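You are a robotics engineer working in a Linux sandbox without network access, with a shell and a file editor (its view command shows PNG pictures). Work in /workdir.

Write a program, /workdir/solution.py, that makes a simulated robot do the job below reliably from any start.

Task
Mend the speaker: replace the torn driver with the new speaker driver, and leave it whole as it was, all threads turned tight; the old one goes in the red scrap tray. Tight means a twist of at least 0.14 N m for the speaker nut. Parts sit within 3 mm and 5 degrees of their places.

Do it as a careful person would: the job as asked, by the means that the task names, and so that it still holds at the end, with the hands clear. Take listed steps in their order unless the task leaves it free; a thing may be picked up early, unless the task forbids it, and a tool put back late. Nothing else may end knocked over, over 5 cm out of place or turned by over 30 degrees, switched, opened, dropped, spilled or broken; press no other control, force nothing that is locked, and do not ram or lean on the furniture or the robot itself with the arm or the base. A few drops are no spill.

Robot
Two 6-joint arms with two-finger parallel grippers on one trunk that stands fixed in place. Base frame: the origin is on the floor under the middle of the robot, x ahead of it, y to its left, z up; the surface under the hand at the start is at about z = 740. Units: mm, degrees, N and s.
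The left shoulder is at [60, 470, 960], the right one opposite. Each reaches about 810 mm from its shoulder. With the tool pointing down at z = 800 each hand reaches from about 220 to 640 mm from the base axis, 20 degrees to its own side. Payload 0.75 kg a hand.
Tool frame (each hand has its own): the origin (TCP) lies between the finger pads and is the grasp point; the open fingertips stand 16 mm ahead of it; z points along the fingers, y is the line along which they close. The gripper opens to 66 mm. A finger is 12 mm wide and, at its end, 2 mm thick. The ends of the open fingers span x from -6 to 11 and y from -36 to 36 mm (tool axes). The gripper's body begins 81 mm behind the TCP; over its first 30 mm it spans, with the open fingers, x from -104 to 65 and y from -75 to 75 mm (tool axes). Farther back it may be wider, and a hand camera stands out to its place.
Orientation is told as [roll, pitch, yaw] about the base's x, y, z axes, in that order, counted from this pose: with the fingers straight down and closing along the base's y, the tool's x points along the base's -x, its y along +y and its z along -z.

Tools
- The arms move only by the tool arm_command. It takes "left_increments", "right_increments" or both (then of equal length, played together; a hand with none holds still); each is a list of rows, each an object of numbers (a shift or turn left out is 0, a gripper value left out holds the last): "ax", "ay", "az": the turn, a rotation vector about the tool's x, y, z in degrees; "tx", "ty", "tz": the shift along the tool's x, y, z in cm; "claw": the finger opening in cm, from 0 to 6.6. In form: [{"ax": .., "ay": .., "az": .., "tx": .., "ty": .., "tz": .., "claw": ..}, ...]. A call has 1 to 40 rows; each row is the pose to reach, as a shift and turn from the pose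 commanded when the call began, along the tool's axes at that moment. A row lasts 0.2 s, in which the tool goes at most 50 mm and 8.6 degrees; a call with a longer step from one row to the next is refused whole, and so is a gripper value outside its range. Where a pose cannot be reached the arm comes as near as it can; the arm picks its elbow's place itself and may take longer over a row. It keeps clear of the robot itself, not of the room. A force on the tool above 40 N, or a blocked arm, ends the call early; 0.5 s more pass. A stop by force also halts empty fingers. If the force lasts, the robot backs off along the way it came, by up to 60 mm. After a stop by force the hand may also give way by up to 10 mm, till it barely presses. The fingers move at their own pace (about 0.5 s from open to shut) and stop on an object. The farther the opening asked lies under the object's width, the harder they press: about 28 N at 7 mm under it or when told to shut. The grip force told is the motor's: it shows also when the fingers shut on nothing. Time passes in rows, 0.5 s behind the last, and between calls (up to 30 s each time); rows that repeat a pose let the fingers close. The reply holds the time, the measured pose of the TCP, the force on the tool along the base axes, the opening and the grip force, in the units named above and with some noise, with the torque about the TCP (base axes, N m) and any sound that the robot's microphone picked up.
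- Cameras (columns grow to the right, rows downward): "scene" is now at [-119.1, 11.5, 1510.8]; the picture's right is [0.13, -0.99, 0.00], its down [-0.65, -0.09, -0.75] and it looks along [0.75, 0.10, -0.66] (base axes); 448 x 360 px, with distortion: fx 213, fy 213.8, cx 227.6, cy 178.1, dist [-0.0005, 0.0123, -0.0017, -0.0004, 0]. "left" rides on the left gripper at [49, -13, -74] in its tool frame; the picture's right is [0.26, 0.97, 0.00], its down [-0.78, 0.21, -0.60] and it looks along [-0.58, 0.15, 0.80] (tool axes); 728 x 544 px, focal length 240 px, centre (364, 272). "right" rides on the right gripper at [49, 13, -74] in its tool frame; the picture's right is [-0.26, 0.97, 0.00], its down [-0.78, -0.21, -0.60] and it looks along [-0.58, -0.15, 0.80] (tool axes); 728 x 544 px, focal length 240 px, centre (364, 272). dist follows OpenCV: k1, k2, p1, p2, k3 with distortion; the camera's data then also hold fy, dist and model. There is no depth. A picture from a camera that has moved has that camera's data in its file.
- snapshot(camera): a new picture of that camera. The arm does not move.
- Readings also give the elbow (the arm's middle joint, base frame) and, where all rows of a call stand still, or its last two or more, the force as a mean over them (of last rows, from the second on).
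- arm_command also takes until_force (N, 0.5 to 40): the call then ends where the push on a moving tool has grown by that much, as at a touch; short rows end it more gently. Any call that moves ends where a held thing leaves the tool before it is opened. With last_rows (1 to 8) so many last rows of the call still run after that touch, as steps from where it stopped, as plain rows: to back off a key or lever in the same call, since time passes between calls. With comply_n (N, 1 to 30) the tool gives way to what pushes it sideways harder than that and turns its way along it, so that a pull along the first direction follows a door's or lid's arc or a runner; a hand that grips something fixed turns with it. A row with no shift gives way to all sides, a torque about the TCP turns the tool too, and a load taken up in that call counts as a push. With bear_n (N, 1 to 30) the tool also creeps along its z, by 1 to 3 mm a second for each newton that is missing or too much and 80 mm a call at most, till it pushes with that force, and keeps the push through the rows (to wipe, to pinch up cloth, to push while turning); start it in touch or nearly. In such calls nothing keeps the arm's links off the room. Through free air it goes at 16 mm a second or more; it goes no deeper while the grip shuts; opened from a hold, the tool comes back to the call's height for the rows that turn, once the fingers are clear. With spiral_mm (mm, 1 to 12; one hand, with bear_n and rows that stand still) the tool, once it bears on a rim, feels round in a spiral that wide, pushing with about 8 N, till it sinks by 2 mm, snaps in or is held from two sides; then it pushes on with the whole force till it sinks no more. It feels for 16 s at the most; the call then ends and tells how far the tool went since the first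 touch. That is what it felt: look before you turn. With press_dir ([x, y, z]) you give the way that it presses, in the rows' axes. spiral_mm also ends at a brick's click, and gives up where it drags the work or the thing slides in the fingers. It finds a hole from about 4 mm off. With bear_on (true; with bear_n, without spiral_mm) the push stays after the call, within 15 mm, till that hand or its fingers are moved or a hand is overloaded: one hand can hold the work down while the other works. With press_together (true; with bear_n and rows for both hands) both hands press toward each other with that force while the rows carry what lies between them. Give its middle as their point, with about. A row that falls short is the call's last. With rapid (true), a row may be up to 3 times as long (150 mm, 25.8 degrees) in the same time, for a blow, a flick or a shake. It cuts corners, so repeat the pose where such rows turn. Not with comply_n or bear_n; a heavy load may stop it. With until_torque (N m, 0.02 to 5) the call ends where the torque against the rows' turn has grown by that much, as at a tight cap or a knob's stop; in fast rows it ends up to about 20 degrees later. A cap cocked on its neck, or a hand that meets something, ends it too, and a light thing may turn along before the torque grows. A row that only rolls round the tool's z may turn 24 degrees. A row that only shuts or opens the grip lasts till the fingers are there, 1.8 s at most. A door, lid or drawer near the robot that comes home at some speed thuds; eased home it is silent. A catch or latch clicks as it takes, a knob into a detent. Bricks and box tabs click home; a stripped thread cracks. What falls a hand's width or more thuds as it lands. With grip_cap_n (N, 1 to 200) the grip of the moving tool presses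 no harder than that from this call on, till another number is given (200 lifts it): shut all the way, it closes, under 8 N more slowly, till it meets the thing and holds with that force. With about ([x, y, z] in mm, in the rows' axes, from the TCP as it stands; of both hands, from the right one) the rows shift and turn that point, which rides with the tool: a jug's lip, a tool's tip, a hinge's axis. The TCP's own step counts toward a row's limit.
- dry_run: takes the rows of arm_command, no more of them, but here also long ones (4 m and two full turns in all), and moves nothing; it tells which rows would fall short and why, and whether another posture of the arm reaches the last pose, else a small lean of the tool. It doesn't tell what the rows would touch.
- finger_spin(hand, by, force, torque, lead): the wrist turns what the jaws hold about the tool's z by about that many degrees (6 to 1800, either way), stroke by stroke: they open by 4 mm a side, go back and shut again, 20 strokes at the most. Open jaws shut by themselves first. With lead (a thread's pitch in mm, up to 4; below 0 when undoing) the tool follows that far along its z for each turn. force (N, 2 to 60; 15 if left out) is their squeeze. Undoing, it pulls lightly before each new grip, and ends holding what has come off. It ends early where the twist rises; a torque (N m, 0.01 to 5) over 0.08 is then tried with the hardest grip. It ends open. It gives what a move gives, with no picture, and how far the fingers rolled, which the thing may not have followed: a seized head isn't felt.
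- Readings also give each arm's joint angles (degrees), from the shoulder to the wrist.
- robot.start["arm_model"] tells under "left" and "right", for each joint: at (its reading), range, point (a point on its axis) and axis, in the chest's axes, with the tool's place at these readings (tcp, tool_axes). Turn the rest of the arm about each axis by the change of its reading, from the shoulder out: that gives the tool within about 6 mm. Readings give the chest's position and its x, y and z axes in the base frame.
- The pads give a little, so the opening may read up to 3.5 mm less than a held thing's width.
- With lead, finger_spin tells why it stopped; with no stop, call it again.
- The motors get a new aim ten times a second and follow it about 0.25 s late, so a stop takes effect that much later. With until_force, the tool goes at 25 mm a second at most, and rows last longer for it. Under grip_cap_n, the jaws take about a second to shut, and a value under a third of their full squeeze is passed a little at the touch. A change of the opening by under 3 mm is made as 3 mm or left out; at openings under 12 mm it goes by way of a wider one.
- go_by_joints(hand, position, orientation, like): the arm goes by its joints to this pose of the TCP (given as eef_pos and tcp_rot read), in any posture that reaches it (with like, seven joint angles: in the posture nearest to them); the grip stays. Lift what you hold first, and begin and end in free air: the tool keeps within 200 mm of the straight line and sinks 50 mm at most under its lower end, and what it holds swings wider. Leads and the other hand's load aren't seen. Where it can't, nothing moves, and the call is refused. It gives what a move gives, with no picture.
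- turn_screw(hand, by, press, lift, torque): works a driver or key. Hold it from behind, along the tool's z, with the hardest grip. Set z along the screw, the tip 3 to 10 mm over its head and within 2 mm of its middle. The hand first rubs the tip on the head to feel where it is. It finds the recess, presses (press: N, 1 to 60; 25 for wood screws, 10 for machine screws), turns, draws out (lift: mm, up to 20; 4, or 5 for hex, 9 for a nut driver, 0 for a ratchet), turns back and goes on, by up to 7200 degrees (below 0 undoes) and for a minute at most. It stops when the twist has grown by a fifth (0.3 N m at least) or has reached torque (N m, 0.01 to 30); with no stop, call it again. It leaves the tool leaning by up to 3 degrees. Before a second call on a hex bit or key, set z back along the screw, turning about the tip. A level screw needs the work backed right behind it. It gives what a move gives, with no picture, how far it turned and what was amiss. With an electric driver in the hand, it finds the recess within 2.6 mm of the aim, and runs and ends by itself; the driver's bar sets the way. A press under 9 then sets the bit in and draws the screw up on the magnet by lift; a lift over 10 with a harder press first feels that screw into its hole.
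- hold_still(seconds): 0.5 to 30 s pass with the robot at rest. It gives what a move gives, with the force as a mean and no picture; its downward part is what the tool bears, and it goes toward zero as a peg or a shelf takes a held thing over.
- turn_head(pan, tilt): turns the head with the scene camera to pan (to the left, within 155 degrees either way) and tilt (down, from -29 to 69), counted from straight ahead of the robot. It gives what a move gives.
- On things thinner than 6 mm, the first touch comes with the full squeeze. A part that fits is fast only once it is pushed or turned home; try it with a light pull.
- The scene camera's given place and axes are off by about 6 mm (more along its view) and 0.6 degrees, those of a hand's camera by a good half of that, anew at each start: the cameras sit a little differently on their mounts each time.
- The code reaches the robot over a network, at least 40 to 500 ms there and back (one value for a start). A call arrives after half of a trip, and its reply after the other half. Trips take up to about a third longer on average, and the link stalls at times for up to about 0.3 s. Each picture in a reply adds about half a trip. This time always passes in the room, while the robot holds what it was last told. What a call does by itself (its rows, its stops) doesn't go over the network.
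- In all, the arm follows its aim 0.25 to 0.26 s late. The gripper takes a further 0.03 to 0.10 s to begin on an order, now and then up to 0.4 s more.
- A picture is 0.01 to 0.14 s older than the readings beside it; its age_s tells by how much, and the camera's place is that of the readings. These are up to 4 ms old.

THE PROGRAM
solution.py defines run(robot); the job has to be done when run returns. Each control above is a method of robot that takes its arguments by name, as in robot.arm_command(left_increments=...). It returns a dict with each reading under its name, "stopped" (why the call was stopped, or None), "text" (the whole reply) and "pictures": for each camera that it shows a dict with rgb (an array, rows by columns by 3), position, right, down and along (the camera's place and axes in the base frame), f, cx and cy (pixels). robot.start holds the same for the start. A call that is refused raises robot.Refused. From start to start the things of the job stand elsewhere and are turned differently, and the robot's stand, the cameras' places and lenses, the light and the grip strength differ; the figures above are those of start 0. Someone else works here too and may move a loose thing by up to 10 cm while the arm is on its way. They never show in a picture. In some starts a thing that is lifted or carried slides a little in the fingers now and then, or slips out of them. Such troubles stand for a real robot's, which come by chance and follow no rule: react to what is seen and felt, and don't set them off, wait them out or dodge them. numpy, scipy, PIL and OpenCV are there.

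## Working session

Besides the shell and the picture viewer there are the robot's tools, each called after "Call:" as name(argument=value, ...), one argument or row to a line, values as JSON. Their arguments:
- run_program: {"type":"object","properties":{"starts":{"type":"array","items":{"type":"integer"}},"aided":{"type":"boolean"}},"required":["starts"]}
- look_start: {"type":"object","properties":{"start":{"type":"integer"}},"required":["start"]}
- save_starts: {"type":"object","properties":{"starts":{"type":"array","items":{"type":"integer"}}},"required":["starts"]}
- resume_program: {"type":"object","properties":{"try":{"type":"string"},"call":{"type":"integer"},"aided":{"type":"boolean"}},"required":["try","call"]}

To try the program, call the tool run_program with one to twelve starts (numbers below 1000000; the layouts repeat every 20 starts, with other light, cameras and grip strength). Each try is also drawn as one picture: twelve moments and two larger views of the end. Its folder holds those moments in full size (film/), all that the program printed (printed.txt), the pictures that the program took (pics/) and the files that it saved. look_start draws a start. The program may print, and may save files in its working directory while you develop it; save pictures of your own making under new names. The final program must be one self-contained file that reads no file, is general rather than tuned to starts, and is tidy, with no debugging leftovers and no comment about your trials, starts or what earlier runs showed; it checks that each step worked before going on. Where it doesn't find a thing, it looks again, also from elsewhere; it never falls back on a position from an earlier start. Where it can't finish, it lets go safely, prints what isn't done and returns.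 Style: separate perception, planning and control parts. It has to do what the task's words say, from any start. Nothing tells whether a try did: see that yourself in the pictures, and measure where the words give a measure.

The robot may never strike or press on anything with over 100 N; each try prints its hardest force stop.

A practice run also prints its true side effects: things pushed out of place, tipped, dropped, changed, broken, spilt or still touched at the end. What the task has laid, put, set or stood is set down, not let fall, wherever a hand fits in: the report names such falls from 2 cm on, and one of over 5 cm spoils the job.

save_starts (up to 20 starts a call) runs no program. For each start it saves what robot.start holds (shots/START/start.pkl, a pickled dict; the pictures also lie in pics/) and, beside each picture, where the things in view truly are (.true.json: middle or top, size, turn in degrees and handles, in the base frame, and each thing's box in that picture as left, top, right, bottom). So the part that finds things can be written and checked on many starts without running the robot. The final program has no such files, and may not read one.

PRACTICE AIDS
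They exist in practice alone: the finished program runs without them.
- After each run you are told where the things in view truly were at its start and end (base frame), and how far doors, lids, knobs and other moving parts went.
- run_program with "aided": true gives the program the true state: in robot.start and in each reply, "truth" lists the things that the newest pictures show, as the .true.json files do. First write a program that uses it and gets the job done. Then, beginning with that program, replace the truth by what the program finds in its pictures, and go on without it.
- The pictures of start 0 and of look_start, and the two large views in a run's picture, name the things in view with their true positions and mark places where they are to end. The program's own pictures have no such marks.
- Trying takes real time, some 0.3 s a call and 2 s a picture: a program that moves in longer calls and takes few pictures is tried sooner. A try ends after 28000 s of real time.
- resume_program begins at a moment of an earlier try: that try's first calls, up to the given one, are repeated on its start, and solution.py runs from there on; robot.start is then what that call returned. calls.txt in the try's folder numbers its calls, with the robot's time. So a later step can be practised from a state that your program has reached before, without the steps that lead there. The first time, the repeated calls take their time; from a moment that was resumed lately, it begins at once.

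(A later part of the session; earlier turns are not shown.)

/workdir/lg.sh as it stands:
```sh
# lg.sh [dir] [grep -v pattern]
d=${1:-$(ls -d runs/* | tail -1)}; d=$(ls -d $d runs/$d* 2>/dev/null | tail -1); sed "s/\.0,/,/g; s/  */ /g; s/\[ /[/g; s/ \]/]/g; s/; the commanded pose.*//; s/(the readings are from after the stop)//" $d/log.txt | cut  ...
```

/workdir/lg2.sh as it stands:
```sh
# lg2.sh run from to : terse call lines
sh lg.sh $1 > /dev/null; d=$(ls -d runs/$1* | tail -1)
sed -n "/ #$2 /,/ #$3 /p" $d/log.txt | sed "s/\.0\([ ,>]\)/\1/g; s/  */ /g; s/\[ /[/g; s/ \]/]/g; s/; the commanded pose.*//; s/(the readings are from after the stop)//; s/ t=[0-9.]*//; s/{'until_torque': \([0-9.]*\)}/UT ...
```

```bash
cd /workdir && sh lg2.sh 028_start5 420 465 250
```

```text
 l #420 n=13 p=[343.2 135. 837.4] q6=-135 lag=[-0.1 -0.3 0.2 -0.1 0. -0.4] F=[0.9 -2. 0.7] T=[-0.11 -0.02 0.07] w=20.8 <b 336 65 789 y-102 t0> <c 335 65 815 y-102 t0> <nut 350 134 828 y10 t0>
 proud 2.63
 l #421 n=2 p=[343.3 135.4 837.5] q6=-135 lag=[0.1 -0.6 0.3 -0.1 -0.2 0.4] F=[1.8 -1.4 -2.3] T=[-0.09 -0.02 0.02] w=45.8 <b 336 65 789 y-102 t0> <c 335 65 815 y-102 t0> <nut 350 134 828 y10 t0>
 l #422 n=13 p=[344.1 135.4 837.5] q6=134 lag=[0.1 -0.5 0.2 0. -0. 0.9] F=[2.2 -2.1 -1.2] T=[-0.06 -0.05 -0.06] w=45.8 <b 336 65 789 y-102 t0> <c 335 65 815 y-102 t0> <nut 350 134 828 y10 t0>
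 l #423 n=2 p=[343.5 135.2 837.6] q6=135 lag=[0. -0.5 0.2 -0.1 -0. 0.2] F=[2.9 -4. -0.1] T=[0.01 0.04 -0.02] w=20.8 <b 336 65 789 y-102 t0> <c 335 65 815 y-102 t0> <nut 351 134 828 y10 t0>
 l #424 n=13 p=[342.6 135.7 837.1] q6=-134 lag=[-0.1 -0.2 0.1 -0. 0.1 -0.6] F=[2.5 -2.3 -0.2] T=[-0.04 -0.03 0.04] w=20.8 <b 335 66 789 y-102 t0> <c 335 66 815 y-102 t0> <nut 350 134 828 y100 t0>
 proud 2.03
 l #425 n=2 p=[342.9 135.8 837.2] q6=-135 lag=[0. -0.5 0.2 -0. -0. 0.5] F=[1.9 -2.2 -2.] T=[-0.03 0.02 -0.01] w=45.8 <b 335 66 789 y-102 t0> <c 335 66 815 y-102 t0> <nut 350 134 828 y100 t0>
 l #426 n=13 p=[343.8 135.8 837.1] q6=134 lag=[0. -0.4 0.1 0.1 0.2 0.6] F=[3.8 -3.4 -1.7] T=[-0.06 -0.03 -0.02] w=45.8 <b 335 66 789 y-102 t0> <c 335 66 815 y-102 t0> <nut 350 134 828 y100 t0>
 l #427 n=2 p=[342.9 136.3 837.1] q6=135 lag=[0. -0.4 0. 0.1 0.1 0.2] F=[3. -3. -0.9] T=[0.16 0.07 0.] w=20.8 <b 335 66 789 y-102 t0> <c 335 66 815 y-102 t0> <nut 350 134 828 y100 t0>
 l #428 n=13 p=[341.4 136.2 836.6] q6=-135 lag=[-0.1 -0.2 0.1 -0.1 0.2 -0.4] F=[1.2 -1.5 -0.2] T=[-0.19 -0.11 0.07] w=20.8 <b 335 66 789 y-102 t0> <c 335 66 815 y-102 t0> <nut 350 134 827 y-170 t0>
 proud 1.43
 l #429 n=2 p=[341.6 136.4 836.7] q6=-135 lag=[0. -0.4 0.1 -0. -0. 0.2] F=[1.9 -2.3 -1.7] T=[-0.07 -0.03 0.] w=45.8 <b 335 66 789 y-102 t0> <c 335 66 815 y-102 t0> <nut 349 135 827 y-170 t0>
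 l #430 n=13 p=[342. 136.5 836.6] q6=134 lag=[0. -0.4 0. 0. 0.2 1.1] F=[1.2 -0.3 -1.6] T=[-0.02 -0.07 -0.08] w=45.8 <b 335 66 789 y-102 t0> <c 335 66 815 y-102 t0> <nut 349 135 827 y-170 t0>
 l #431 n=2 p=[341.7 136.2 836.7] q6=135 lag=[0. -0.4 0.1 -0.1 0.2 0.3] F=[1.5 -1.8 -0.4] T=[0.02 0.13 0.04] w=20.8 <b 335 66 789 y-102 t0> <c 335 66 816 y-102 t0> <nut 349 135 827 y-170 t0>
 l #432 n=13 p=[341. 136.9 836.3] q6=-134 lag=[-0. -0.1 0.1 -0. 0. -0.9] F=[1.7 -1.7 0.2] T=[-0.11 -0.03 0.07] w=20.8 UT0.07 <b 334 66 789 y-101 t0> <c 334 67 815 y-101 t0> <nut 348 135 827 y-79 t0>
 proud 0.83
 l #433 n=2 p=[341.3 137.2 836.4] q6=-134 lag=[0. -0.5 0.2 0.1 -0.2 0.3] F=[1.5 -1.9 -1.2] T=[0.01 0.03 -0.07] w=45.8 <b 334 66 789 y-101 t0> <c 334 67 815 y-101 t0> <nut 348 135 827 y-80 t0>
 l #434 n=13 p=[341.5 136.8 836.4] q6=134 lag=[-0. -0.4 0.1 0. 0.1 1.1] F=[0.7 -1.1 -1.4] T=[-0.01 -0.07 -0.07] w=45.8 <b 334 66 789 y-101 t0> <c 334 67 815 y-101 t0> <nut 348 135 827 y-80 t0>
 l #435 n=2 p=[341.4 137.1 836.6] q6=135 lag=[-0.1 -0.4 0.1 0.1 -0. -0.1] F=[1.8 -2.9 1.] T=[0.03 0.14 0.02] w=20.8 <b 335 66 789 y-101 t0> <c 335 67 816 y-101 t0> <nut 349 135 827 y-80 t0>
 l #436 n=13 p=[340.9 137.1 836.4] q6=-92 lag=[0. 0. 0. 0. 0. 0.] F=[0.6 -1. 1.5] T=[0.05 0.15 -0.03] w=20.8 UT0.07 STOP13 the torque grew by the amount asked <b 334 67 789 y-101 t0> <c 334 67 815 y-101 t0> <nut 348 135 826 y52 t0>
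 proud 0.33
 l #437 n=2 p=[340.6 137.2 836.4] q6=-92 lag=[0. -0.3 0.2 -0.1 -0.2 -0.6] F=[-0.5 -0.3 -0.3] T=[-0.05 -0.08 -0.02] w=45.8 <b 334 67 789 y-101 t0> <c 334 67 815 y-101 t0> <nut 348 135 826 y53 t0>
 l #438 n=11 p=[339.6 137.6 836.1] q6=135 lag=[0. -0.3 0.1 -0.2 -0.2 -0.1] F=[0.9 -1.3 -1.3] T=[-0.03 0.02 -0.03] w=45.8 <b 334 67 789 y-101 t0> <c 334 67 815 y-101 t0> <nut 348 135 826 y53 t0>
 l #439 n=2 p=[340.6 137.6 836.1] q6=136 lag=[0. -0.3 0.1 -0. -0.1 -0.9] F=[2.4 -1.4 0.8] T=[0.03 0.14 0.01] w=20.8 <b 334 67 790 y-101 t1> <c 334 67 816 y-101 t1> <nut 348 135 826 y53 t1>
 l #440 n=31 p=[340.8 137.4 835.8] q6=77 lag=[0.1 -0.1 0.2 -0.2 0.2 -1.6] F=[1.3 -2.3 0.6] T=[-0.13 -0.01 0.09] w=20.8 UT0.1 <b 334 67 789 y-101 t0> <c 334 67 816 y-101 t0> <nut 347 136 826 y-5 t0>
 proud 0.2
 l #441 n=4 p=[340.8 137.3 835.8] q6=75 lag=[0.1 -0.1 0.2 -0.2 0.2 -1.5] F=[2.3 -1.2 -0.6] T=[-0.2 0.01 0.1] w=20.8 <b 334 67 789 y-101 t0> <c 334 67 816 y-101 t0> <nut 347 136 826 y-8 t0>
 l #442 n=2 p=[340.7 137.4 835.8] q6=76 lag=[0. -0. 0.1 -0.1 -0.2 -0.6] F=[-0.6 1.2 -1.4] T=[-0.01 -0.04 -0.08] w=37.8 <b 334 67 789 y-101 t0> <c 334 67 816 y-101 t0> <nut 347 136 826 y-8 t0>
 l #443 n=4 p=[338.9 138.9 856.8] q6=76 lag=[0. -0.9 -0.6 -0.2 0.3 -0.4] F=[-0.2 0.3 -3.7] T=[-0.02 -0.05 -0.09] w=37.8 <b 334 67 789 y-101 t0> <c 334 67 816 y-101 t0> <nut 347 136 826 y-8 t0>
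==== STEP 12 screwing the first nut tight call 443 real 1664 cpu 74
 l #444 n=14 p=[308. -35. 901.9] q6=141 lag=[0.3 -0.5 1.1 0.1 -0.6 -0.1] F=[-3.8 8.9 -0.6] T=[-0.04 0. -0.05] w=65.8 <b 334 67 789 y-101 t0> <c 334 67 816 y-101 t0> <nut 347 136 826 y-8 t0>
SEE 85 l speaker n=174 share=0.96 step [-5.2 4.5 -5.6 0.1 0.7 3.3] surprise 21
 l #446 n=4 p=[317.5 0.9 851.1] q6=143 lag=[0.1 -1.6 0.6 0. -0.5 -0.3] F=[4.6 -8.8 -0.7] T=[0.09 -0.03 -0.03] w=37.8 <b 334 67 789 y-101 t0> <c 334 67 816 y-101 t0> <nut 347 136 826 y-8 t0> <nut 321 -2 826 y177 t0>
SEE 86 l speaker n=165 share=0.95 step [-0.6 0.3 -0. -0.1 0.3 0.1] surprise 1
 l #448 n=20 p=[317.1 1.5 851.8] q6=142 lag=[0.3 -0.8 0.3 0. -0.5 -0.6] F=[-2.7 6.4 -1.] T=[-0.03 -0.07 -0.02] w=37.8 <b 334 67 789 y-101 t0> <c 334 67 816 y-101 t0> <nut 347 136 826 y-8 t0> <nut 321 -2 826 y177 t0>
 l #449 n=20 p=[314.8 -0.1 853.9] q6=142 lag=[-0.1 -0.3 -0.1 0.1 -0.1 -0.2] F=[-1.6 2.2 0.] T=[-0.03 0.02 0.01] w=37.8 <b 334 67 789 y-101 t0> <c 334 67 816 y-101 t0> <nut 347 136 826 y-8 t0> <nut 321 -2 826 y177 t0>
 l #450 n=16 p=[317.2 -2.5 838.6] q6=142 lag=[0.1 -0.1 0.2 -0. 0.3 0.] F=[-0.1 -0.6 0.3] T=[-0.05 -0.02 -0.03] w=37.8 <b 334 67 789 y-101 t0> <c 334 67 816 y-101 t0> <nut 347 136 826 y-8 t0> <nut 321 -2 826 y177 t0>
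 l #451 n=2 p=[316.3 -2.7 838.3] q6=142 lag=[0. -0.2 0.3 -0.1 0.1 0.1] F=[-1.3 1. -0.3] T=[-0.05 0. -0.01] w=20.8 <b 335 66 789 y-101 t0> <c 334 67 816 y-100 t0> <nut 347 135 826 y-7 t0> <nut 322 -2 826 y178 t0>
 l #452 n=2 p=[316.6 -2.8 841.1] q6=142 lag=[0. 0.3 0. -0. -0.1 0.] F=[-4.2 5.9 -1.] T=[-0.1 0.02 0.] w=45.8 <b 335 66 789 y-101 t0> <c 335 67 816 y-100 t0> <nut 348 135 826 y-7 t0> <nut 322 -2 826 y178 t0>
 l #453 n=5 p=[317.8 -4.1 841.7] q6=53 lag=[0. 0.3 0.2 0.1 0.1 -0.9] F=[-2.1 2.9 0.2] T=[-0.07 0. 0.06] w=45.8 <b 335 66 789 y-101 t0> <c 335 67 816 y-100 t0> <nut 348 135 826 y-7 t0> <nut 322 -2 826 y178 t0>
 l #454 n=2 p=[318.8 -2.7 841.7] q6=52 lag=[0.1 0.2 0.2 0.3 -0.2 -0.3] F=[-1.6 3.9 2.6] T=[0.08 -0.02 0.06] w=21 <b 334 65 789 y-99 t0> <c 333 65 816 y-99 t0> <nut 345 134 826 y-6 t0> <nut 322 -4 826 y178 t0>
 l #455 n=2 p=[319.1 -3.8 841.5] q6=52 lag=[-0.1 0.5 -0.4 0.1 0.6 -0.1] F=[-1.1 4.2 1.3] T=[0.05 -0.02 0.01] w=46 <b 334 65 789 y-99 t0> <c 333 65 816 y-99 t0> <nut 345 134 826 y-6 t0> <nut 322 -4 826 y178 t0>
 l #456 n=5 p=[319. -4.5 841.8] q6=135 lag=[-0.1 0.5 -0.3 -0. 0.3 0.4] F=[-1.9 3.7 0.2] T=[-0.03 -0.02 -0.03] w=46 <b 334 65 789 y-99 t0> <c 333 65 816 y-99 t0> <nut 345 134 826 y-6 t0> <nut 322 -4 826 y178 t0>
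 l #457 n=2 p=[318.2 -4.6 841.4] q6=135 lag=[-0.1 0.4 -0.3 0. 0.2 0.] F=[-2.6 5.1 -0.6] T=[-0.03 0.05 -0.01] w=20.8 <b 335 64 789 y-99 t0> <c 334 64 816 y-99 t0> <nut 346 133 826 y-6 t0> <nut 324 -5 826 y179 t0>
 l #458 n=13 p=[326.5 -2. 840.9] q6=-119 lag=[0. 0. 0. 0. 0. 0.] F=[-1.4 2.7 -0.5] T=[-0.08 0.02 0.] w=18.4 UT0.07 STOP13 the held thing left the tool <b 331 63 791 y-98 t3> <c 329 63 817 y-97 t3> <nut 338 133 827 y-4 t3> <nut 320 -6 827 y22 t3>
 proud -0.06
 l #459 n=2 p=[325.8 -1.3 840.4] q6=-119 lag=[-0.1 0.6 -0.7 0.1 0.4 -0.1] F=[-2.8 4.3 0.5] T=[0.01 -0.06 0.01] w=46.4 <b 333 63 789 y-98 t0> <c 333 63 815 y-97 t0> <nut 343 132 826 y-4 t0> <nut 324 -7 826 y22 t0>
 l #460 n=13 p=[325.8 -2.5 840.5] q6=134 lag=[-0. 0.2 0.2 -0.2 -0.1 0.6] F=[-1. 1.3 2.1] T=[-0.05 -0.08 -0.05] w=46.4 <b 333 63 789 y-98 t0> <c 333 63 815 y-97 t0> <nut 343 132 826 y-4 t0> <nut 324 -7 826 y22 t0>
 l #461 n=2 p=[325.3 -2.7 840.2] q6=135 lag=[-0.1 0.2 0.1 0. -0. -0.1] F=[-2.3 1. 0.] T=[0.06 -0.05 -0.16] w=20.4 <b 336 61 790 y-96 t0> <c 336 62 816 y-95 t0> <nut 343 131 826 y-2 t0> <nut 329 -8 826 y24 t0>
 l #462 n=31 p=[327.9 -4.2 839.5] q6=76 lag=[0.3 0.3 0.5 -0.3 0.3 -0.8] F=[1.1 -4.2 2.3] T=[0.01 0.05 0.22] w=20.6 UT0.1 <b 335 61 790 y-97 t1> <c 335 61 816 y-96 t1> <nut 343 131 826 y-3 t1> <nut 327 -8 826 y-10 t1>
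 proud -0.2
 l #463 n=4 p=[327.7 -4.4 839.5] q6=73 lag=[0.2 0.3 0.5 -0.2 0.4 -0.8] F=[1.3 -3.5 3.2] T=[0. 0.07 0.18] w=20.6 <b 335 61 790 y-97 t1> <c 334 62 816 y-96 t1> <nut 343 131 826 y-3 t1> <nut 327 -8 826 y-10 t1>
 l #464 n=2 p=[326.4 -3.2 837.5] q6=73 lag=[-0.1 -0. -0.4 -0. 0.1 -0.2] F=[-2.4 3.4 -1.2] T=[-0.04 -0.09 -0.07] w=37.6 <b 336 61 789 y-97 t0> <c 335 61 815 y-96 t0> <nut 344 131 826 y-3 t0> <nut 328 -8 826 y-10 t0>
 l #465 n=4 p=[325.3 -1.3 857.1] q6=73 lag=[-0. -0.9 -0.7 -0.1 0.3 -0.1] F=[-0.3 -0.7 -3.] T=[-0.01 -0.07 0.] w=37.6 <b 336 61 789 y-97 t0> <c 335 61 815 y-96 t0> <nut 344 131 826 y-3 t0> <nut 328 -8 826 y-10 t0>
```

```bash
cd /workdir && sh lg2.sh 028_start13 470 530 250
```

```text
 l #470 n=13 p=[318.1 158.5 842.8] q6=134 lag=[0. 0.3 -0. -0. 0.1 0.8] F=[-2.7 2.8 0.1] T=[-0.05 -0.02 -0.01] w=45.5 <b 313 93 789 y-89 t0> <c 313 93 815 y-89 t0> <nut 312 163 828 y13 t0>
 l #471 n=2 p=[317.7 158.9 842.7] q6=134 lag=[0. 0.3 -0. -0.1 -0.1 0.6] F=[-1.6 3.8 2.2] T=[0.06 0.06 -0.07] w=20.6 <b 314 94 789 y-90 t0> <c 314 93 815 y-90 t0> <nut 313 164 828 y13 t0>
 l #472 n=13 p=[318.8 159.9 842.4] q6=-134 lag=[0.3 0.5 0. -0.1 -0. -0.6] F=[-1.9 1.9 1.] T=[0.08 0.02 0.07] w=20.6 <b 314 94 789 y-90 t0> <c 314 93 815 y-90 t0> <nut 313 164 828 y104 t0>
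 proud 1.99
 l #473 n=2 p=[319.1 159.2 841.9] q6=-135 lag=[0.1 0.3 -0.1 -0.3 0.1 0.4] F=[-2.2 1.5 -1.5] T=[-0.02 -0.08 0.04] w=45.5 <b 314 94 789 y-90 t0> <c 314 93 815 y-90 t0> <nut 313 164 828 y104 t0>
 l #474 n=13 p=[319.6 159.2 842.] q6=134 lag=[0.1 0.4 -0.2 -0.2 0.2 1.2] F=[-2. 2.4 1.] T=[-0.03 -0.04 -0.03] w=45.5 <b 314 94 789 y-90 t0> <c 314 93 815 y-90 t0> <nut 313 164 828 y104 t0>
 l #475 n=2 p=[319.1 159.2 841.9] q6=135 lag=[-0. 0.4 -0.1 -0. 0.1 0.3] F=[-2.8 3.5 2.1] T=[0.06 -0.08 -0.1] w=20.6 <b 314 94 790 y-90 t0> <c 315 93 816 y-90 t0> <nut 315 164 828 y104 t0>
 l #476 n=13 p=[320.4 160.3 841.2] q6=-134 lag=[0.2 0.5 -0.1 0.1 0.2 -0.6] F=[0.1 1.1 1.2] T=[0.07 -0.1 0.04] w=20.6 <b 315 94 789 y-90 t0> <c 315 93 815 y-90 t0> <nut 315 164 827 y-166 t0>
 proud 1.4
 l #477 n=2 p=[320.6 159.3 841.3] q6=-135 lag=[-0. 0.3 -0.1 -0.2 0.2 0.4] F=[-0.3 1.1 0.7] T=[-0.04 -0.06 -0.08] w=45.5 <b 315 94 789 y-90 t0> <c 315 93 815 y-90 t0> <nut 315 164 827 y-166 t0>
 l #478 n=13 p=[321.1 158.9 841.5] q6=134 lag=[0.1 0.4 -0.2 -0.2 0.3 0.8] F=[-2.2 1.2 0.3] T=[0.01 0.05 0.01] w=45.5 <b 315 94 789 y-90 t0> <c 315 93 815 y-90 t0> <nut 315 164 827 y-166 t0>
 l #479 n=2 p=[321.1 158.9 841.4] q6=135 lag=[-0. 0.4 -0.2 0. 0.3 0.1] F=[-1.3 1.4 1.2] T=[-0.06 0. -0.03] w=20.6 <b 316 94 789 y-91 t0> <c 316 93 815 y-91 t0> <nut 317 164 827 y-166 t0>
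 l #480 n=13 p=[322.3 160.2 840.6] q6=-135 lag=[0.3 0.6 -0.2 0. 0.3 -0.2] F=[-0.9 3.8 2.2] T=[-0.02 -0.14 0.06] w=20.6 UT0.07 <b 316 94 789 y-91 t0> <c 316 93 815 y-91 t0> <nut 317 164 827 y-76 t0>
 proud 0.8
 l #481 n=2 p=[322.5 159.7 840.3] q6=-135 lag=[0. 0.3 -0.2 -0.1 0.3 0.4] F=[0.6 0.2 -0.3] T=[0.1 0.03 0.03] w=45.5 <b 316 94 789 y-91 t0> <c 316 93 815 y-91 t0> <nut 317 164 827 y-76 t0>
 l #482 n=13 p=[322.7 160.2 840.5] q6=134 lag=[0.1 0.4 -0.3 -0. 0.3 0.7] F=[-1.9 1.7 0.3] T=[-0.1 -0.04 -0.01] w=45.5 <b 316 94 789 y-91 t0> <c 316 93 815 y-91 t0> <nut 317 164 827 y-76 t0>
 l #483 n=2 p=[322.3 159.9 840.5] q6=134 lag=[0.1 0.4 -0.2 -0.2 0.1 0.6] F=[-1.4 1.6 -0.3] T=[0.03 -0.07 -0.05] w=20.6 <b 316 94 789 y-91 t0> <c 317 93 816 y-91 t0> <nut 318 164 827 y-76 t0>
 l #484 n=13 p=[323.2 160.3 839.9] q6=-134 lag=[0.2 0.5 0. -0. 0.1 -0.7] F=[1.2 0.2 2.3] T=[0.12 -0.02 0.1] w=20.6 UT0.07 <b 316 94 789 y-92 t0> <c 317 93 815 y-92 t0> <nut 318 164 826 y15 t0>
 proud 0.2
 l #485 n=2 p=[323.5 160.5 839.9] q6=-134 lag=[0. 0.3 -0.2 0. 0.2 0.3] F=[-1. 1.2 0.3] T=[-0.01 0.02 -0.02] w=45.5 <b 316 94 789 y-92 t0> <c 317 93 815 y-92 t0> <nut 318 164 826 y14 t0>
 l #486 n=13 p=[323.5 159.8 840.1] q6=134 lag=[0. 0.3 -0.1 -0.3 0.1 1.] F=[-0.9 1.6 0.1] T=[-0.02 -0.03 -0.05] w=45.5 <b 316 94 789 y-92 t0> <c 317 93 815 y-92 t0> <nut 318 164 826 y14 t0>
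 l #487 n=2 p=[323.5 159.5 839.8] q6=135 lag=[-0. 0.3 -0.1 -0.2 0.3 0.4] F=[-1.1 0.7 0.5] T=[-0.13 -0.02 0.01] w=20.6 <b 317 94 789 y-92 t0> <c 317 93 815 y-92 t0> <nut 319 164 826 y14 t0>
 l #488 n=13 p=[327.2 165.5 839.3] q6=-4 lag=[0. 0. 0. 0. 0. 0.] F=[-0.9 0.9 -0.3] T=[0.06 0.01 -0.05] w=19.1 UT0.07 STOP9 the held thing left the tool <b 322 91 789 y-96 t0> <c 323 90 816 y-96 t0> <nut 330 160 826 y-61 t0>
 proud -0.11
 l #489 n=2 p=[327.5 165.8 839.3] q6=-3 lag=[-0. 0.1 0.2 0.2 -0.5 -1.1] F=[-1.3 1.8 0.2] T=[0.03 0.06 0.] w=46.1 <b 322 91 789 y-96 t0> <c 323 90 816 y-96 t0> <nut 330 160 826 y-61 t0>
 l #490 n=8 p=[328.6 165.1 838.7] q6=136 lag=[-0.1 0. 0.2 0.3 0.1 -0.6] F=[1.1 -0.3 -0.1] T=[-0.07 0. -0.03] w=46.1 <b 322 91 789 y-96 t0> <c 323 90 816 y-96 t0> <nut 330 160 826 y-61 t0>
 l #491 n=2 p=[328.5 166.3 838.7] q6=136 lag=[-0. 0.1 0.1 0.5 -0. -1.1] F=[2.6 0.2 0.6] T=[-0.01 0.17 -0.05] w=20.6 <b 319 92 790 y-94 t0> <c 319 91 816 y-94 t0> <nut 324 162 826 y-59 t0>
 l #492 n=31 p=[336.1 173.1 839.] q6=95 lag=[0. 0. 0. 0. 0. 0.] F=[-0.7 0.5 -0.6] T=[-0.1 -0.01 -0.02] w=0 UT0.1 STOP23 the held thing left the tool <b 315 90 789 y-92 t0> <c 316 90 816 y-92 t0> <nut 318 160 826 y-57 t0>
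 proud -0.2
 l #493 n=2 p=[336.3 172.1 838.9] q6=95 lag=[-0. -0. 0. -0.1 0.2 -0.1] F=[0.9 -1. 0.2] T=[0.02 0.02 0.01] w=38 <b 315 90 789 y-92 t0> <c 316 90 816 y-92 t0> <nut 318 160 826 y-57 t0>
 l #494 n=4 p=[334.6 174.8 860.9] q6=95 lag=[0. -0.7 -0.7 0.2 0.1 -0.3] F=[0.4 0. -4.] T=[0. -0.02 -0.03] w=38 <b 315 90 789 y-92 t0> <c 316 90 816 y-92 t0> <nut 318 160 826 y-57 t0>
TROUBLE the fingers did not hold the nut
 l #495 n=11 p=[314.9 128.2 902.9] q6=144 lag=[0.5 0.3 -0.4 0. 0.1 0.2] F=[-1.3 2. -0.9] T=[0.03 0.03 -0.05] w=66.1 <b 315 90 789 y-92 t0> <c 316 90 816 y-92 t0> <nut 318 160 826 y-57 t0>
SEE 88 l speaker n=113 share=0.88 step [5.1 -1.2 1.1 -0.2 -0.4 -4.5] surprise 13
 l #497 n=3 p=[325.1 155.1 857.6] q6=136 lag=[-0. 0.6 0.7 -0.3 -0.6 -0.1] F=[-0.5 -1.2 1.2] T=[0.06 0. 0.1] w=38 <b 315 90 789 y-92 t0> <c 316 90 816 y-92 t0> <nut 318 160 826 y-57 t0>
SEE 89 l speaker n=71 share=0.83 step [-0.1 0.3 -0.3 0.1 -0.3 -0.1] surprise 1
 l #499 n=19 p=[323. 157. 854.6] q6=136 lag=[0.2 -0.2 -0.2 -0.1 0.1 -0.2] F=[0.1 -0.6 0.2] T=[0. -0.08 -0.02] w=38 <b 315 90 789 y-92 t0> <c 316 90 816 y-92 t0> <nut 318 160 826 y-57 t0>
 l #500 n=19 p=[321.8 156.5 855.8] q6=136 lag=[-0.1 -0. -0.2 0.1 -0.1 -0.1] F=[-1.7 1. -0.5] T=[0.01 -0.06 0.] w=38 <b 315 90 789 y-92 t0> <c 316 90 816 y-92 t0> <nut 318 160 826 y-57 t0>
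 l #501 n=16 p=[323.9 154. 839.3] q6=136 lag=[-0. 0.1 0.2 -0.1 0.1 0.2] F=[1. -0.8 0.2] T=[-0.08 0.01 0.04] w=38 <b 315 90 789 y-92 t0> <c 316 90 816 y-92 t0> <nut 318 160 826 y-57 t0>
 l #502 n=2 p=[323.4 154. 839.2] q6=136 lag=[-0.1 0.2 0.1 -0.1 0.2 0.2] F=[-0.5 -0.4 -0.1] T=[-0.06 0.05 0.] w=20.6 <b 317 91 789 y-93 t0> <c 317 90 816 y-93 t0> <nut 320 161 826 y-58 t0>
 l #503 n=2 p=[323.1 154.6 839.1] q6=136 lag=[0. 0.3 -0.2 0. 0.1 -0.] F=[-1.4 1.3 -0.1] T=[0.07 -0.02 -0.02] w=45.8 <b 317 91 789 y-93 t0> <c 317 90 816 y-93 t0> <nut 320 161 826 y-58 t0>
 l #504 n=5 p=[322.7 154.5 839.1] q6=47 lag=[0. 0.2 -0. -0.2 -0.2 -0.6] F=[-2.5 2.4 -0.2] T=[-0.07 0.01 0.06] w=45.8 <b 317 91 789 y-93 t0> <c 317 90 816 y-93 t0> <nut 320 161 826 y-58 t0>
 l #505 n=2 p=[323.3 155.5 839.3] q6=46 lag=[0.1 0.3 -0.1 0. -0.2 -0.2] F=[-2. 2.5 -0.1] T=[0. -0.05 0.1] w=20.9 <b 317 89 789 y-93 t0> <c 317 89 816 y-93 t0> <nut 321 159 826 y-58 t0>
 l #506 n=2 p=[323.6 154.3 839.4] q6=46 lag=[-0. 0.2 0.1 -0.2 0. 0.1] F=[-0.7 1.2 0.7] T=[-0.05 -0.05 0.01] w=46.1 <b 317 89 789 y-93 t0> <c 317 89 816 y-93 t0> <nut 321 159 826 y-58 t0>
 l #507 n=5 p=[323.8 154.8 839.5] q6=134 lag=[0.1 0.3 -0.1 -0.1 -0. 0.8] F=[0.2 1.8 0.9] T=[0.03 0.01 -0.05] w=46.1 <b 317 89 789 y-93 t0> <c 317 89 816 y-93 t0> <nut 321 159 826 y-58 t0>
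 l #508 n=2 p=[323.9 154.5 839.7] q6=135 lag=[0.1 0.3 -0.1 -0. 0. 0.2] F=[-0.1 2.1 0.4] T=[-0.04 -0.07 0.] w=20.9 <b 317 89 789 y-93 t0> <c 317 89 816 y-93 t0> <nut 320 159 826 y-58 t0>
 l #509 n=13 p=[319.4 153.4 840.3] q6=64 lag=[0. 0. 0. 0. 0. 0.] F=[-1.5 1.7 0.2] T=[0.04 0. -0.04] w=18 UT0.07 STOP6 the held thing left the tool <b 319 90 789 y-95 t0> <c 319 89 816 y-95 t0> <nut 325 159 826 y-60 t0>
 proud -0.36
 l #510 n=2 p=[320.2 153.5 840.4] q6=65 lag=[0. 0. 0. 0.2 0.1 -0.8] F=[-1.8 1.8 -0.3] T=[-0.04 0. -0.01] w=38 <b 319 90 789 y-95 t0> <c 319 89 816 y-95 t0> <nut 325 159 826 y-60 t0>
 l #511 n=4 p=[319.1 154.4 860.9] q6=66 lag=[0. -1. -0.6 0. 0.5 -0.7] F=[0.6 0.1 -3.3] T=[-0.04 -0.03 -0.05] w=38 <b 319 90 789 y-95 t0> <c 319 89 816 y-95 t0> <nut 325 159 826 y-60 t0>
TROUBLE the fingers did not hold the nut
 l #512 n=15 p=[320.7 126.9 901.2] q6=140 lag=[0.2 0.2 -0.6 0.1 0.4 -0.6] F=[-3. 4.3 -1.5] T=[-0.07 -0.04 -0.04] w=66.1 <b 319 90 789 y-95 t0> <c 319 89 816 y-95 t0> <nut 325 159 826 y-60 t0>
SEE 90 l speaker n=113 share=0.88 step [4. -1.3 0.8 -0. -0.1 -2.6] surprise 6
 l #514 n=3 p=[329.8 153. 856.] q6=134 lag=[-0.3 0.7 0.2 0. 0.3 -1.3] F=[0.1 -1. 2.3] T=[0.07 0.02 0.02] w=38 <b 319 90 789 y-95 t0> <c 319 89 816 y-95 t0> <nut 325 159 826 y-60 t0>
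SEE 91 l speaker n=71 share=0.80 step [0.1 0.1 0.3 0.1 -0.3 0.] surprise 1
 l #516 n=19 p=[329.1 153. 854.9] q6=134 lag=[-0.1 -0.3 0. -0. 0.3 -0.4] F=[-0.6 0.5 -0.1] T=[-0.05 -0.08 0.03] w=38 <b 319 90 789 y-95 t0> <c 319 89 816 y-95 t0> <nut 325 159 826 y-60 t0>
 l #517 n=19 p=[328.5 154.7 856.2] q6=133 lag=[-0. 0. -0.1 -0.1 -0. 0.2] F=[0.6 -0.3 0.3] T=[0.05 0.03 0.04] w=38 <b 319 90 789 y-95 t0> <c 319 89 816 y-95 t0> <nut 325 159 826 y-60 t0>
 l #518 n=17 p=[329.3 156. 838.1] q6=133 lag=[0.1 0. 0.1 0.2 -0.5 -0.2] F=[-1.3 1.4 0.7] T=[-0.02 0.01 0.02] w=38 <b 319 90 789 y-95 t0> <c 319 89 816 y-95 t0> <nut 325 159 826 y-60 t0>
 l #519 n=2 p=[329.6 155.9 838.] q6=133 lag=[0. 0.1 -0. 0.4 -0.3 -0.1] F=[-0.3 1.2 0.2] T=[-0.02 -0.05 0.] w=20.9 <b 320 90 789 y-95 t0> <c 320 89 816 y-95 t0> <nut 327 159 826 y-61 t0>
 l #520 n=2 p=[329.4 155.7 838.] q6=133 lag=[-0.1 -0.1 0.3 0.2 -0.4 -0.3] F=[-0.2 0.1 -0.5] T=[-0.02 -0.02 0.01] w=46.1 <b 320 90 789 y-95 t0> <c 320 89 816 y-95 t0> <nut 327 159 826 y-61 t0>
 l #521 n=5 p=[329.1 154.8 838.] q6=44 lag=[-0.1 -0.1 0.2 -0. -0.3 -0.6] F=[-1. -0.4 -0.7] T=[0.05 0.02 0.02] w=46.1 <b 320 90 789 y-95 t0> <c 320 89 816 y-95 t0> <nut 327 159 826 y-61 t0>
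 l #522 n=2 p=[329.6 155.5 837.8] q6=44 lag=[-0. -0. 0.1 0.1 -0.2 -0.3] F=[2.5 -1.4 2.3] T=[0.1 0.11 0.] w=21.2 <b 320 89 789 y-96 t0> <c 320 89 816 y-96 t0> <nut 327 159 826 y-61 t0>
 l #523 n=2 p=[329.5 155.1 837.8] q6=44 lag=[0. 0. 0. -0.2 0. 0.] F=[0.3 -0.5 -1.2] T=[-0.01 -0.07 0.01] w=46.1 <b 320 89 789 y-96 t0> <c 320 89 816 y-96 t0> <nut 327 159 826 y-61 t0>
 l #524 n=5 p=[329.2 156. 837.9] q6=134 lag=[0.1 0.1 -0. -0. -0.2 0.7] F=[0.7 0. -1.3] T=[0.01 -0.03 -0.05] w=46.1 <b 320 89 789 y-96 t0> <c 320 89 816 y-96 t0> <nut 327 159 826 y-61 t0>
 l #525 n=2 p=[329.8 155.7 837.9] q6=135 lag=[0. 0. -0. 0.1 -0. 0.1] F=[0.6 -0.9 0.2] T=[0.01 -0.11 -0.02] w=21.2 <b 320 89 789 y-96 t0> <c 320 89 816 y-96 t0> <nut 327 159 826 y-61 t0>
 l #526 n=13 p=[324.9 154. 841.1] q6=59 lag=[0. 0. 0. 0. 0. 0.] F=[-2.3 2.2 -0.2] T=[-0.04 0.01 -0.1] w=18.8 UT0.07 STOP6 the held thing left the tool <b 321 89 790 y-96 t1> <c 322 89 816 y-96 t1> <nut 329 159 826 y-64 t1>
 proud -0.52
 l #527 n=2 p=[327.4 151.8 839.9] q6=60 lag=[0. 0.1 0.4 0.2 0.1 -0.5] F=[0.6 -0.9 1.7] T=[0.08 -0.01 -0.08] w=45.8 <b 321 90 789 y-96 t0> <c 321 89 816 y-96 t0> <nut 328 159 826 y-64 t0>
 l #528 n=5 p=[327.3 151.4 836.7] q6=135 lag=[-0. 0.1 -0.3 -0. 0.7 0.1] F=[-0.4 0.5 0.6] T=[0.06 0.01 -0.02] w=45.8 <b 321 90 789 y-96 t0> <c 321 89 816 y-96 t0> <nut 328 159 826 y-64 t0>
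 l #529 n=2 p=[328.1 151.3 837.1] q6=135 lag=[0. 0. -0.1 0. 0.5 -0.2] F=[-0.6 1.9 -0.2] T=[-0.05 -0.13 -0.04] w=19.7 <b 319 90 790 y-96 t1> <c 319 89 816 y-96 t1> <nut 325 160 826 y-64 t1>
 l #530 n=31 p=[322.3 145. 836.2] q6=101 lag=[0. 0. 0. 0. 0. 0.] F=[1. -1.9 0.6] T=[0.04 0. -0.01] w=0 UT0.1 STOP19 the held thing left the tool <b 320 93 789 y-98 t0> <c 320 92 816 y-98 t0> <nut 330 162 826 y-66 t0>
```

```bash
cd /workdir && grep -l finger_spin runs/*/calls.txt; grep -n finger_spin dev/*.py | head; for d in $(grep -l finger_spin runs/*/calls.txt | xargs -n1 dirname); do echo == $d; grep -h -i "spin\|stroke\|rolled" $d/log.txt $d/printed.txt 2>/dev/null | cut -c1-330 | head -12; done
```

```text
runs/012_start12/calls.txt
dev/e2.py:42:        rep=robot.finger_spin(hand='left',by=-360,force=20,lead=-1.5);L.absorb(rep);note('SPIN',L.pose.p,L.pose.yaw,L.opening,L.q,extra(rep));snap(L,'spun')
== runs/012_start12
SPIN [331.36  30.   835.78] -88.62523269565784 65.9 [ 57.23  39.73  73.16   3.93  65.91 146.74] fingers rolled: -40.0 | strokes: 2
SPIN [333.77  36.39 836.2 ] -88.41264524940044 65.9 [ 56.75  39.23  74.     3.58  66.09 146.6 ] fingers rolled: -148.0 | strokes: 3
SPIN [335.3   30.81 839.07] -89.00896355345598 65.9 [ 57.1   40.29  71.45   3.13  67.82 146.53] fingers rolled: -151.0 | strokes: 3
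SPIN [335.01  30.52 831.75] -90.33232162766804 65.9 [ 56.88  40.41  72.72   3.89  65.74 144.69] fingers rolled: -94.0 | strokes: 4
SPIN [330.8   24.99 835.59] -113.80398968185969 16.9 [ 57.26  40.33  72.09   4.82  66.08 121.26] fingers rolled: -2.0 | strokes: 2 | stopped: the grip shut on nothing
```

```bash
cd /workdir && sh lg2.sh 028_start13 81 135 215 | grep -v proud
```

```text
 l #81 n=6 p=[516.3 120.2 813.2] q6=109 lag=[0.1 -1.4 -0.3 -0.4 -0. -0.1] F=[0.6 -0.5 -3.4] T=[-0.04 -0.05 0.] w=66.1 <b 344 89 789 y-91 t0> <grille 521 127 771 y-89 t0>
==== STEP 3 taking the first nut off call 81 real 217 cpu 20
 l #82 n=13 p=[338.7 -15.3 903.1] q6=147 lag=[0.2 0.5 -0.5 -0. 0.2 0.2] F=[-4.7 8. -0.6] T=[-0.06 -0.04 -0.08] w=66.1 <b 344 89 789 y-91 t0>
SEE 17 l speaker n=174 share=0.95 step [0.7 0.5 -1.8 0.4 -0. 0.2] surprise 2
 l #84 n=4 p=[342.8 12.3 855.2] q6=145 lag=[-0.2 -1.2 0.7 0.3 -0.1 -0.2] F=[5.9 -9. -1.9] T=[0.02 0.04 -0.01] w=38 <b 344 89 789 y-91 t0> <nut 345 159 826 y-91 t0> <nut 343 19 826 y-91 t0>
SEE 18 l speaker n=168 share=0.96 step [-0.1 0. -0.4 0.1 -0. -0.] surprise 0
 l #86 n=19 p=[342.1 12.3 856.1] q6=146 lag=[0. -0.3 0.4 0.1 0. -0.4] F=[1.5 -3.5 0.6] T=[0.04 0.03 0.03] w=38 <b 344 89 789 y-91 t0> <nut 345 159 826 y-91 t0> <nut 343 19 826 y-91 t0>
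 l #87 n=19 p=[340.7 14.5 856.1] q6=145 lag=[0.1 -0.1 0. -0. -0.3 0.3] F=[0.9 -0.4 -0.3] T=[0.06 0.02 -0.02] w=38 <b 344 89 789 y-91 t0> <nut 345 159 826 y-91 t0> <nut 343 19 826 y-91 t0>
 l #88 n=16 p=[340.7 13.9 837.3] q6=145 lag=[0.1 -0.1 0. -0. -0.2 0.] F=[0.2 -1. -0.8] T=[-0.06 -0.05 0.03] w=38 <b 344 89 789 y-91 t0> <nut 345 159 826 y-91 t0> <nut 343 19 826 y-91 t0>
 l #89 n=2 p=[339.9 14.3 837.4] q6=145 lag=[0. -0. -0.1 -0. -0.3 0.1] F=[0.8 -1.4 0.9] T=[0.09 0.03 0.02] w=21.2 <b 344 89 789 y-91 t0> <nut 345 159 826 y-91 t0> <nut 343 19 826 y-91 t0>
 l #90 n=2 p=[340.4 13.6 837.2] q6=145 lag=[0. -0.1 0.1 -0. 0.2 -0.1] F=[3.1 -4.4 1.5] T=[-0.11 -0.03 0.] w=46.1 <b 344 89 789 y-91 t0> <nut 345 159 826 y-91 t0> <nut 343 19 826 y-91 t0>
 l #91 n=5 p=[341.8 15.5 837.3] q6=56 lag=[0.1 0.1 -0.3 0.2 0.1 -0.7] F=[1.6 -1. 0.5] T=[0.03 0.06 0.06] w=46.1 <b 344 89 789 y-91 t0> <nut 345 159 826 y-91 t0> <nut 343 19 826 y-91 t0>
 l #92 n=2 p=[340.7 15.4 837.5] q6=55 lag=[0. 0.1 -0.3 0.2 -0.1 -0.2] F=[-4.2 4.6 0.4] T=[-0.23 -0.11 0.05] w=20.9 <b 344 91 789 y-91 t0> <nut 345 161 826 y-91 t0> <nut 343 21 826 y-91 t0>
 l #93 n=11 p=[339.5 16.9 837.5] q6=135 lag=[-0. 0.1 -0.2 0. -0.2 0.4] F=[-0.8 0.7 2.6] T=[-0.08 0.1 -0.06] w=20.9 <b 344 91 789 y-91 t0> <nut 345 161 826 y-91 t0> <nut 343 21 826 y-14 t0>
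 l #94 n=2 p=[339.6 15.7 837.2] q6=135 lag=[-0.1 -0.2 0.2 0.1 0.1 -0.3] F=[3.8 -7. 2.1] T=[0.01 0.07 0.03] w=45.5 <b 344 91 789 y-91 t0> <nut 345 161 826 y-91 t0> <nut 343 21 826 y-13 t0>
 l #95 n=13 p=[341.7 17.5 837.8] q6=-134 lag=[0.2 0. -0.1 0.2 -0. -0.6] F=[0.3 -0.8 -0.5] T=[-0.08 0.04 0.02] w=45.8 <b 344 91 789 y-91 t0> <nut 345 161 826 y-91 t0> <nut 343 21 826 y-13 t0>
 l #96 n=2 p=[339.6 16.9 837.9] q6=-135 lag=[0.1 -0. -0. -0. -0.3 -0.2] F=[-3.6 5.4 0.] T=[-0.22 -0.03 0.07] w=20.9 <b 343 93 789 y-92 t0> <nut 345 163 826 y-92 t0> <nut 341 23 826 y-15 t0>
 l #97 n=13 p=[337.1 14.8 837.8] q6=134 lag=[-0.3 -0.1 0.1 -0.1 0.1 0.7] F=[0.2 -2.8 0.6] T=[-0.09 -0.01 -0.08] w=20.6 <b 343 92 789 y-91 t0> <nut 344 162 826 y-91 t0> <nut 341 22 827 y-115 t0>
 l #98 n=2 p=[336.6 15.5 838.] q6=134 lag=[0. -0. -0.1 -0.1 -0.1 -0.1] F=[0.4 -0.6 0.2] T=[-0.05 -0.01 0.05] w=45.5 <b 343 92 789 y-91 t0> <nut 344 162 826 y-91 t0> <nut 341 22 827 y-115 t0>
 l #99 n=13 p=[339. 17.7 836.8] q6=-134 lag=[0.3 -0.2 -0.1 0.2 0. -0.9] F=[3.8 -4.9 2.3] T=[0.09 0.01 0.13] w=45.8 <b 343 92 789 y-91 t0> <nut 344 162 826 y-91 t0> <nut 341 22 827 y-115 t0>
 l #100 n=2 p=[338.8 17.3 837.5] q6=-135 lag=[0.3 -0. -0.2 0.1 0.2 0.] F=[3.2 -3.3 0.7] T=[-0.1 0.02 0.05] w=20.6 <b 343 93 789 y-91 t0> <nut 344 163 826 y-91 t0> <nut 341 23 827 y-116 t0>
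 l #101 n=13 p=[337. 16.6 838.] q6=134 lag=[-0.2 -0. -0.1 -0.1 0.1 0.7] F=[-1.4 0.5 -0.1] T=[-0.13 -0.03 -0.05] w=20.6 <b 342 93 790 y-91 t0> <nut 344 163 826 y-91 t0> <nut 341 23 827 y153 t0>
 l #102 n=2 p=[336. 17.8 838.1] q6=134 lag=[0. -0.1 -0. -0.1 -0.3 -0.2] F=[-1.4 0.5 -0.5] T=[-0.04 0.01 0.01] w=45.5 <b 342 93 789 y-91 t0> <nut 344 163 826 y-91 t0> <nut 341 23 827 y153 t0>
 l #103 n=13 p=[338.1 19.7 837.4] q6=-134 lag=[0.2 -0.1 -0.1 0.2 0.1 -0.8] F=[3.2 -5.4 -0.6] T=[0.01 0.05 0.04] w=45.5 <b 342 93 789 y-91 t0> <nut 344 163 826 y-90 t0> <nut 341 23 827 y153 t0>
 l #104 n=2 p=[336.7 17.8 837.9] q6=-135 lag=[0. -0.1 -0.1 0.1 0.3 -0.4] F=[0.8 -2.8 0.3] T=[-0.16 -0.06 0.07] w=20.6 <b 342 93 789 y-92 t0> <nut 344 163 826 y-90 t0> <nut 340 23 827 y153 t0>
 l #105 n=13 p=[336. 17.5 837.9] q6=134 lag=[-0.2 -0. -0.2 0.2 0.4 0.6] F=[-1.2 0.7 0.2] T=[-0.12 -0.02 -0.07] w=20.6 <b 342 93 789 y-92 t0> <nut 344 163 826 y-90 t0> <nut 340 23 828 y62 t0>
 l #106 n=2 p=[335. 18.6 838.2] q6=135 lag=[-0.1 -0. -0.3 0.2 0.1 -0.5] F=[-1.1 1.3 -1.] T=[-0.07 -0.02 0.04] w=45.5 <b 342 93 789 y-92 t0> <nut 344 163 826 y-90 t0> <nut 340 23 828 y62 t0>
 l #107 n=13 p=[334.8 19. 837.8] q6=-134 lag=[-0. -0.3 0.2 0.2 -0.2 -0.6] F=[1. -0.6 -0.1] T=[0.01 0.07 0.07] w=45.5 <b 342 93 789 y-92 t0> <nut 344 163 826 y-91 t0> <nut 340 23 828 y62 t0>
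 l #108 n=2 p=[334.5 18.7 837.9] q6=-135 lag=[-0. -0.3 0.1 0. -0.1 -0.2] F=[-1.3 1.6 0.1] T=[-0.18 -0.07 -0.04] w=20.6 <b 342 94 789 y-92 t0> <nut 344 164 826 y-91 t0> <nut 339 24 828 y62 t0>
 l #109 n=13 p=[335.8 19. 838.2] q6=135 lag=[0.1 -0.3 0.1 0.2 0.1 0.4] F=[2. -3.3 -0.3] T=[-0.1 -0.02 -0.08] w=20.6 <b 342 94 789 y-92 t0> <nut 344 164 826 y-91 t0> <nut 339 24 828 y-28 t0>
 l #110 n=2 p=[334.6 21.1 838.5] q6=135 lag=[-0.1 -0.1 -0.2 0.2 -0.3 -0.3] F=[-1.4 2.8 -0.6] T=[-0.06 0.04 0.01] w=45.8 <b 342 94 789 y-92 t0> <nut 344 164 826 y-91 t0> <nut 339 24 828 y-28 t0>
 l #111 n=13 p=[337. 22.6 837.5] q6=-134 lag=[0.3 -0.4 0.1 0.2 0.1 -0.9] F=[0.7 -1.4 -1.9] T=[-0.08 0.03 0.04] w=45.8 <b 342 94 789 y-92 t0> <nut 344 164 826 y-90 t0> <nut 339 24 828 y-28 t0>
 l #112 n=2 p=[334.6 20.7 837.5] q6=-135 lag=[0. -0.4 0. -0.1 0.2 -0.1] F=[0.3 0. -0.1] T=[-0.14 -0.08 -0.02] w=20.6 <b 341 96 789 y-92 t0> <nut 344 166 826 y-90 t0> <nut 338 26 829 y-28 t0>
 l #113 n=13 p=[333.5 20.7 838.] q6=134 lag=[-0.1 -0.3 0. -0.1 -0. 0.7] F=[-0.7 0.9 -0.4] T=[-0.1 -0.01 -0.06] w=20.6 <b 341 96 789 y-93 t0> <nut 344 166 826 y-91 t0> <nut 337 26 829 y-118 t0>
 l #114 n=2 p=[333.3 21.6 837.6] q6=134 lag=[-0. -0.4 0. 0.2 -0. -0.2] F=[0.5 -0.5 -1.] T=[-0.06 -0.11 0.03] w=45.8 <b 341 96 789 y-93 t0> <nut 344 166 826 y-91 t0> <nut 337 26 829 y-118 t0>
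 l #115 n=13 p=[335. 23.7 837.2] q6=-135 lag=[0.2 -0.4 -0.1 0.2 0.1 -0.4] F=[1.1 -1.7 -0.7] T=[-0.03 -0.04 0.07] w=45.8 <b 341 96 789 y-93 t0> <nut 344 166 826 y-91 t0> <nut 337 26 829 y-118 t0>
 l #116 n=2 p=[333.7 22.8 837.4] q6=-135 lag=[0.1 -0.3 -0.2 0. 0.3 -0.1] F=[4.1 -6.4 1.5] T=[0.05 0.07 -0.04] w=20.6 <b 341 98 789 y-93 t0> <nut 344 168 826 y-91 t0> <nut 337 28 829 y-118 t0>
 l #117 n=13 p=[332.5 22.3 837.8] q6=134 lag=[-0.2 -0.4 0.1 0.1 0. 0.6] F=[0.6 -1.4 -0.6] T=[-0.1 -0.01 -0.06] w=20.6 <b 340 98 789 y-93 t0> <nut 344 168 826 y-91 t0> <nut 336 28 830 y151 t0>
 l #118 n=2 p=[332. 23.8 837.8] q6=134 lag=[-0. -0.4 -0.1 0.2 -0.1 -0.2] F=[2. -1.1 0.] T=[-0.01 -0.07 0.06] w=45.5 <b 340 98 789 y-93 t0> <nut 344 168 826 y-91 t0> <nut 336 28 830 y152 t0>
 l #119 n=13 p=[333.9 26.7 838.] q6=-134 lag=[0.3 -0.4 -0.1 0.2 -0.1 -0.8] F=[-0.1 -1.3 -1.6] T=[-0.02 -0.02 0.05] w=45.5 <b 340 98 789 y-93 t0> <nut 344 168 826 y-91 t0> <nut 336 28 830 y152 t0>
 l #120 n=2 p=[331.6 24.7 838.2] q6=-135 lag=[-0. -0.4 -0. 0.1 -0.1 -0.1] F=[1. -2.2 -0.7] T=[-0.08 -0.11 0.03] w=20.6 <b 340 100 789 y-94 t0> <nut 344 170 826 y-91 t0> <nut 335 30 830 y152 t0>
 l #121 n=13 p=[331. 24.7 838.7] q6=134 lag=[-0.1 -0.3 0. 0. 0.1 0.7] F=[0.7 -0.6 0.6] T=[-0.13 -0.06 -0.07] w=20.6 <b 339 100 789 y-94 t0> <nut 344 170 826 y-91 t0> <nut 335 30 830 y62 t0>
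 l #122 n=2 p=[330.7 26. 838.7] q6=135 lag=[-0.1 -0.4 0. 0.3 -0.2 -0.3] F=[3.5 -3.4 -0.9] T=[0.06 0.06 0.09] w=45.5 <b 339 100 789 y-94 t0> <nut 344 170 826 y-92 t0> <nut 334 30 830 y63 t0>
 l #123 n=13 p=[330.1 27.1 837.3] q6=-134 lag=[-0.1 -0.5 -0. 0.2 -0. -0.7] F=[2.2 -4.5 -1.5] T=[-0.06 0.03 0.06] w=45.5 <b 339 100 789 y-94 t0> <nut 344 170 826 y-92 t0> <nut 334 30 830 y63 t0>
 l #124 n=2 p=[328.9 25.7 837.8] q6=-135 lag=[-0.2 -0.5 -0.1 0.2 0.1 -0.3] F=[2.2 -5. -0.2] T=[0.1 0.07 0.03] w=20.6 <b 339 101 789 y-94 t0> <nut 344 170 826 y-92 t0> <nut 333 31 830 y63 t0>
 l #125 n=2 p=[328.5 26.8 837.8] q6=-135 lag=[0. 0. -0. -0. -0.3 0.] F=[-0.3 -1.7 -0.6] T=[0.03 0.01 0.] w=37.7 <b 339 101 789 y-94 t0> <nut 344 170 826 y-92 t0> <nut 333 31 830 y63 t0>
 l #126 n=4 p=[327.6 29. 858.8] q6=-135 lag=[0.1 -1. -0.3 -0. -0.2 0.] F=[0.7 -1.1 -2.1] T=[-0.04 -0.02 -0.06] w=37.7 <b 339 101 789 y-94 t0> <nut 344 170 826 y-92 t0> <nut 333 31 830 y63 t0>
TROUBLE the fingers did not hold the nut
 l #127 n=40 p=[335.3 -5.1 898.3] q6=86 lag=[0.3 0.4 -0.3 0.1 -0.3 0.3] F=[-4.1 6. 0.5] T=[0.03 -0.02 -0.04] w=65.8 <b 339 101 789 y-94 t0> <nut 344 170 826 y-92 t0> <nut 333 31 830 y63 t0>
 l #128 n=14 p=[338.7 -15.3 908.5] q6=147 lag=[0.3 0.6 -0.6 0.1 0.1 0.2] F=[-4.2 6.7 -0.4] T=[0.02 0. -0.04] w=65.8 <b 339 101 789 y-94 t0> <nut 344 170 826 y-92 t0> <nut 333 31 830 y63 t0>
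SEE 19 l speaker n=174 share=0.97 step [-4.8 11.8 0.9 0.1 0. -3.8] surprise 35
 l #130 n=5 p=[330.4 24. 860.8] q6=142 lag=[-0.4 -0.9 0.3 0.1 -0.3 -0.1] F=[4. -7.2 -0.6] T=[0.05 0.02 0.03] w=37.7 <b 339 101 789 y-94 t0> <nut 344 170 826 y-92 t0> <nut 333 31 830 y63 t0>
SEE 20 l speaker n=168 share=0.96 step [-0.2 0.2 0.5 -0.3 -0.2 -0.1] surprise 2
 l #132 n=19 p=[330.7 24.9 859.7] q6=142 lag=[-0.1 -0.1 -0.1 0.2 0.1 -0.1] F=[-0.1 -0.3 -0.6] T=[-0.05 0.03 0.03] w=37.7 <b 339 101 789 y-94 t0> <nut 344 170 826 y-92 t0> <nut 333 31 830 y63 t0>
 l #133 n=16 p=[330.6 25.6 843.5] q6=142 lag=[-0. 0.3 -0.3 0. 0. -0.] F=[-1.5 2. -0.1] T=[-0.07 -0.02 -0.03] w=37.7 <b 339 101 789 y-94 t0> <nut 344 170 826 y-92 t0> <nut 333 31 830 y63 t0>
 l #134 n=2 p=[330.2 25.8 843.8] q6=142 lag=[-0. 0.3 -0.3 -0. -0.2 -0.] F=[1.7 -3.1 2.5] T=[0.06 0.13 0.01] w=20.9 <b 339 101 789 y-94 t0> <nut 344 170 826 y-92 t0> <nut 333 31 830 y63 t0>
 l #135 n=2 p=[330.6 25.4 843.6] q6=142 lag=[0. 0. 0.2 -0.1 -0.1 0.1] F=[1.7 -2.6 -1.3] T=[-0.07 -0.03 0.04] w=45.8 <b 339 101 789 y-94 t0> <nut 344 170 826 y-92 t0> <nut 333 31 830 y63 t0>
```

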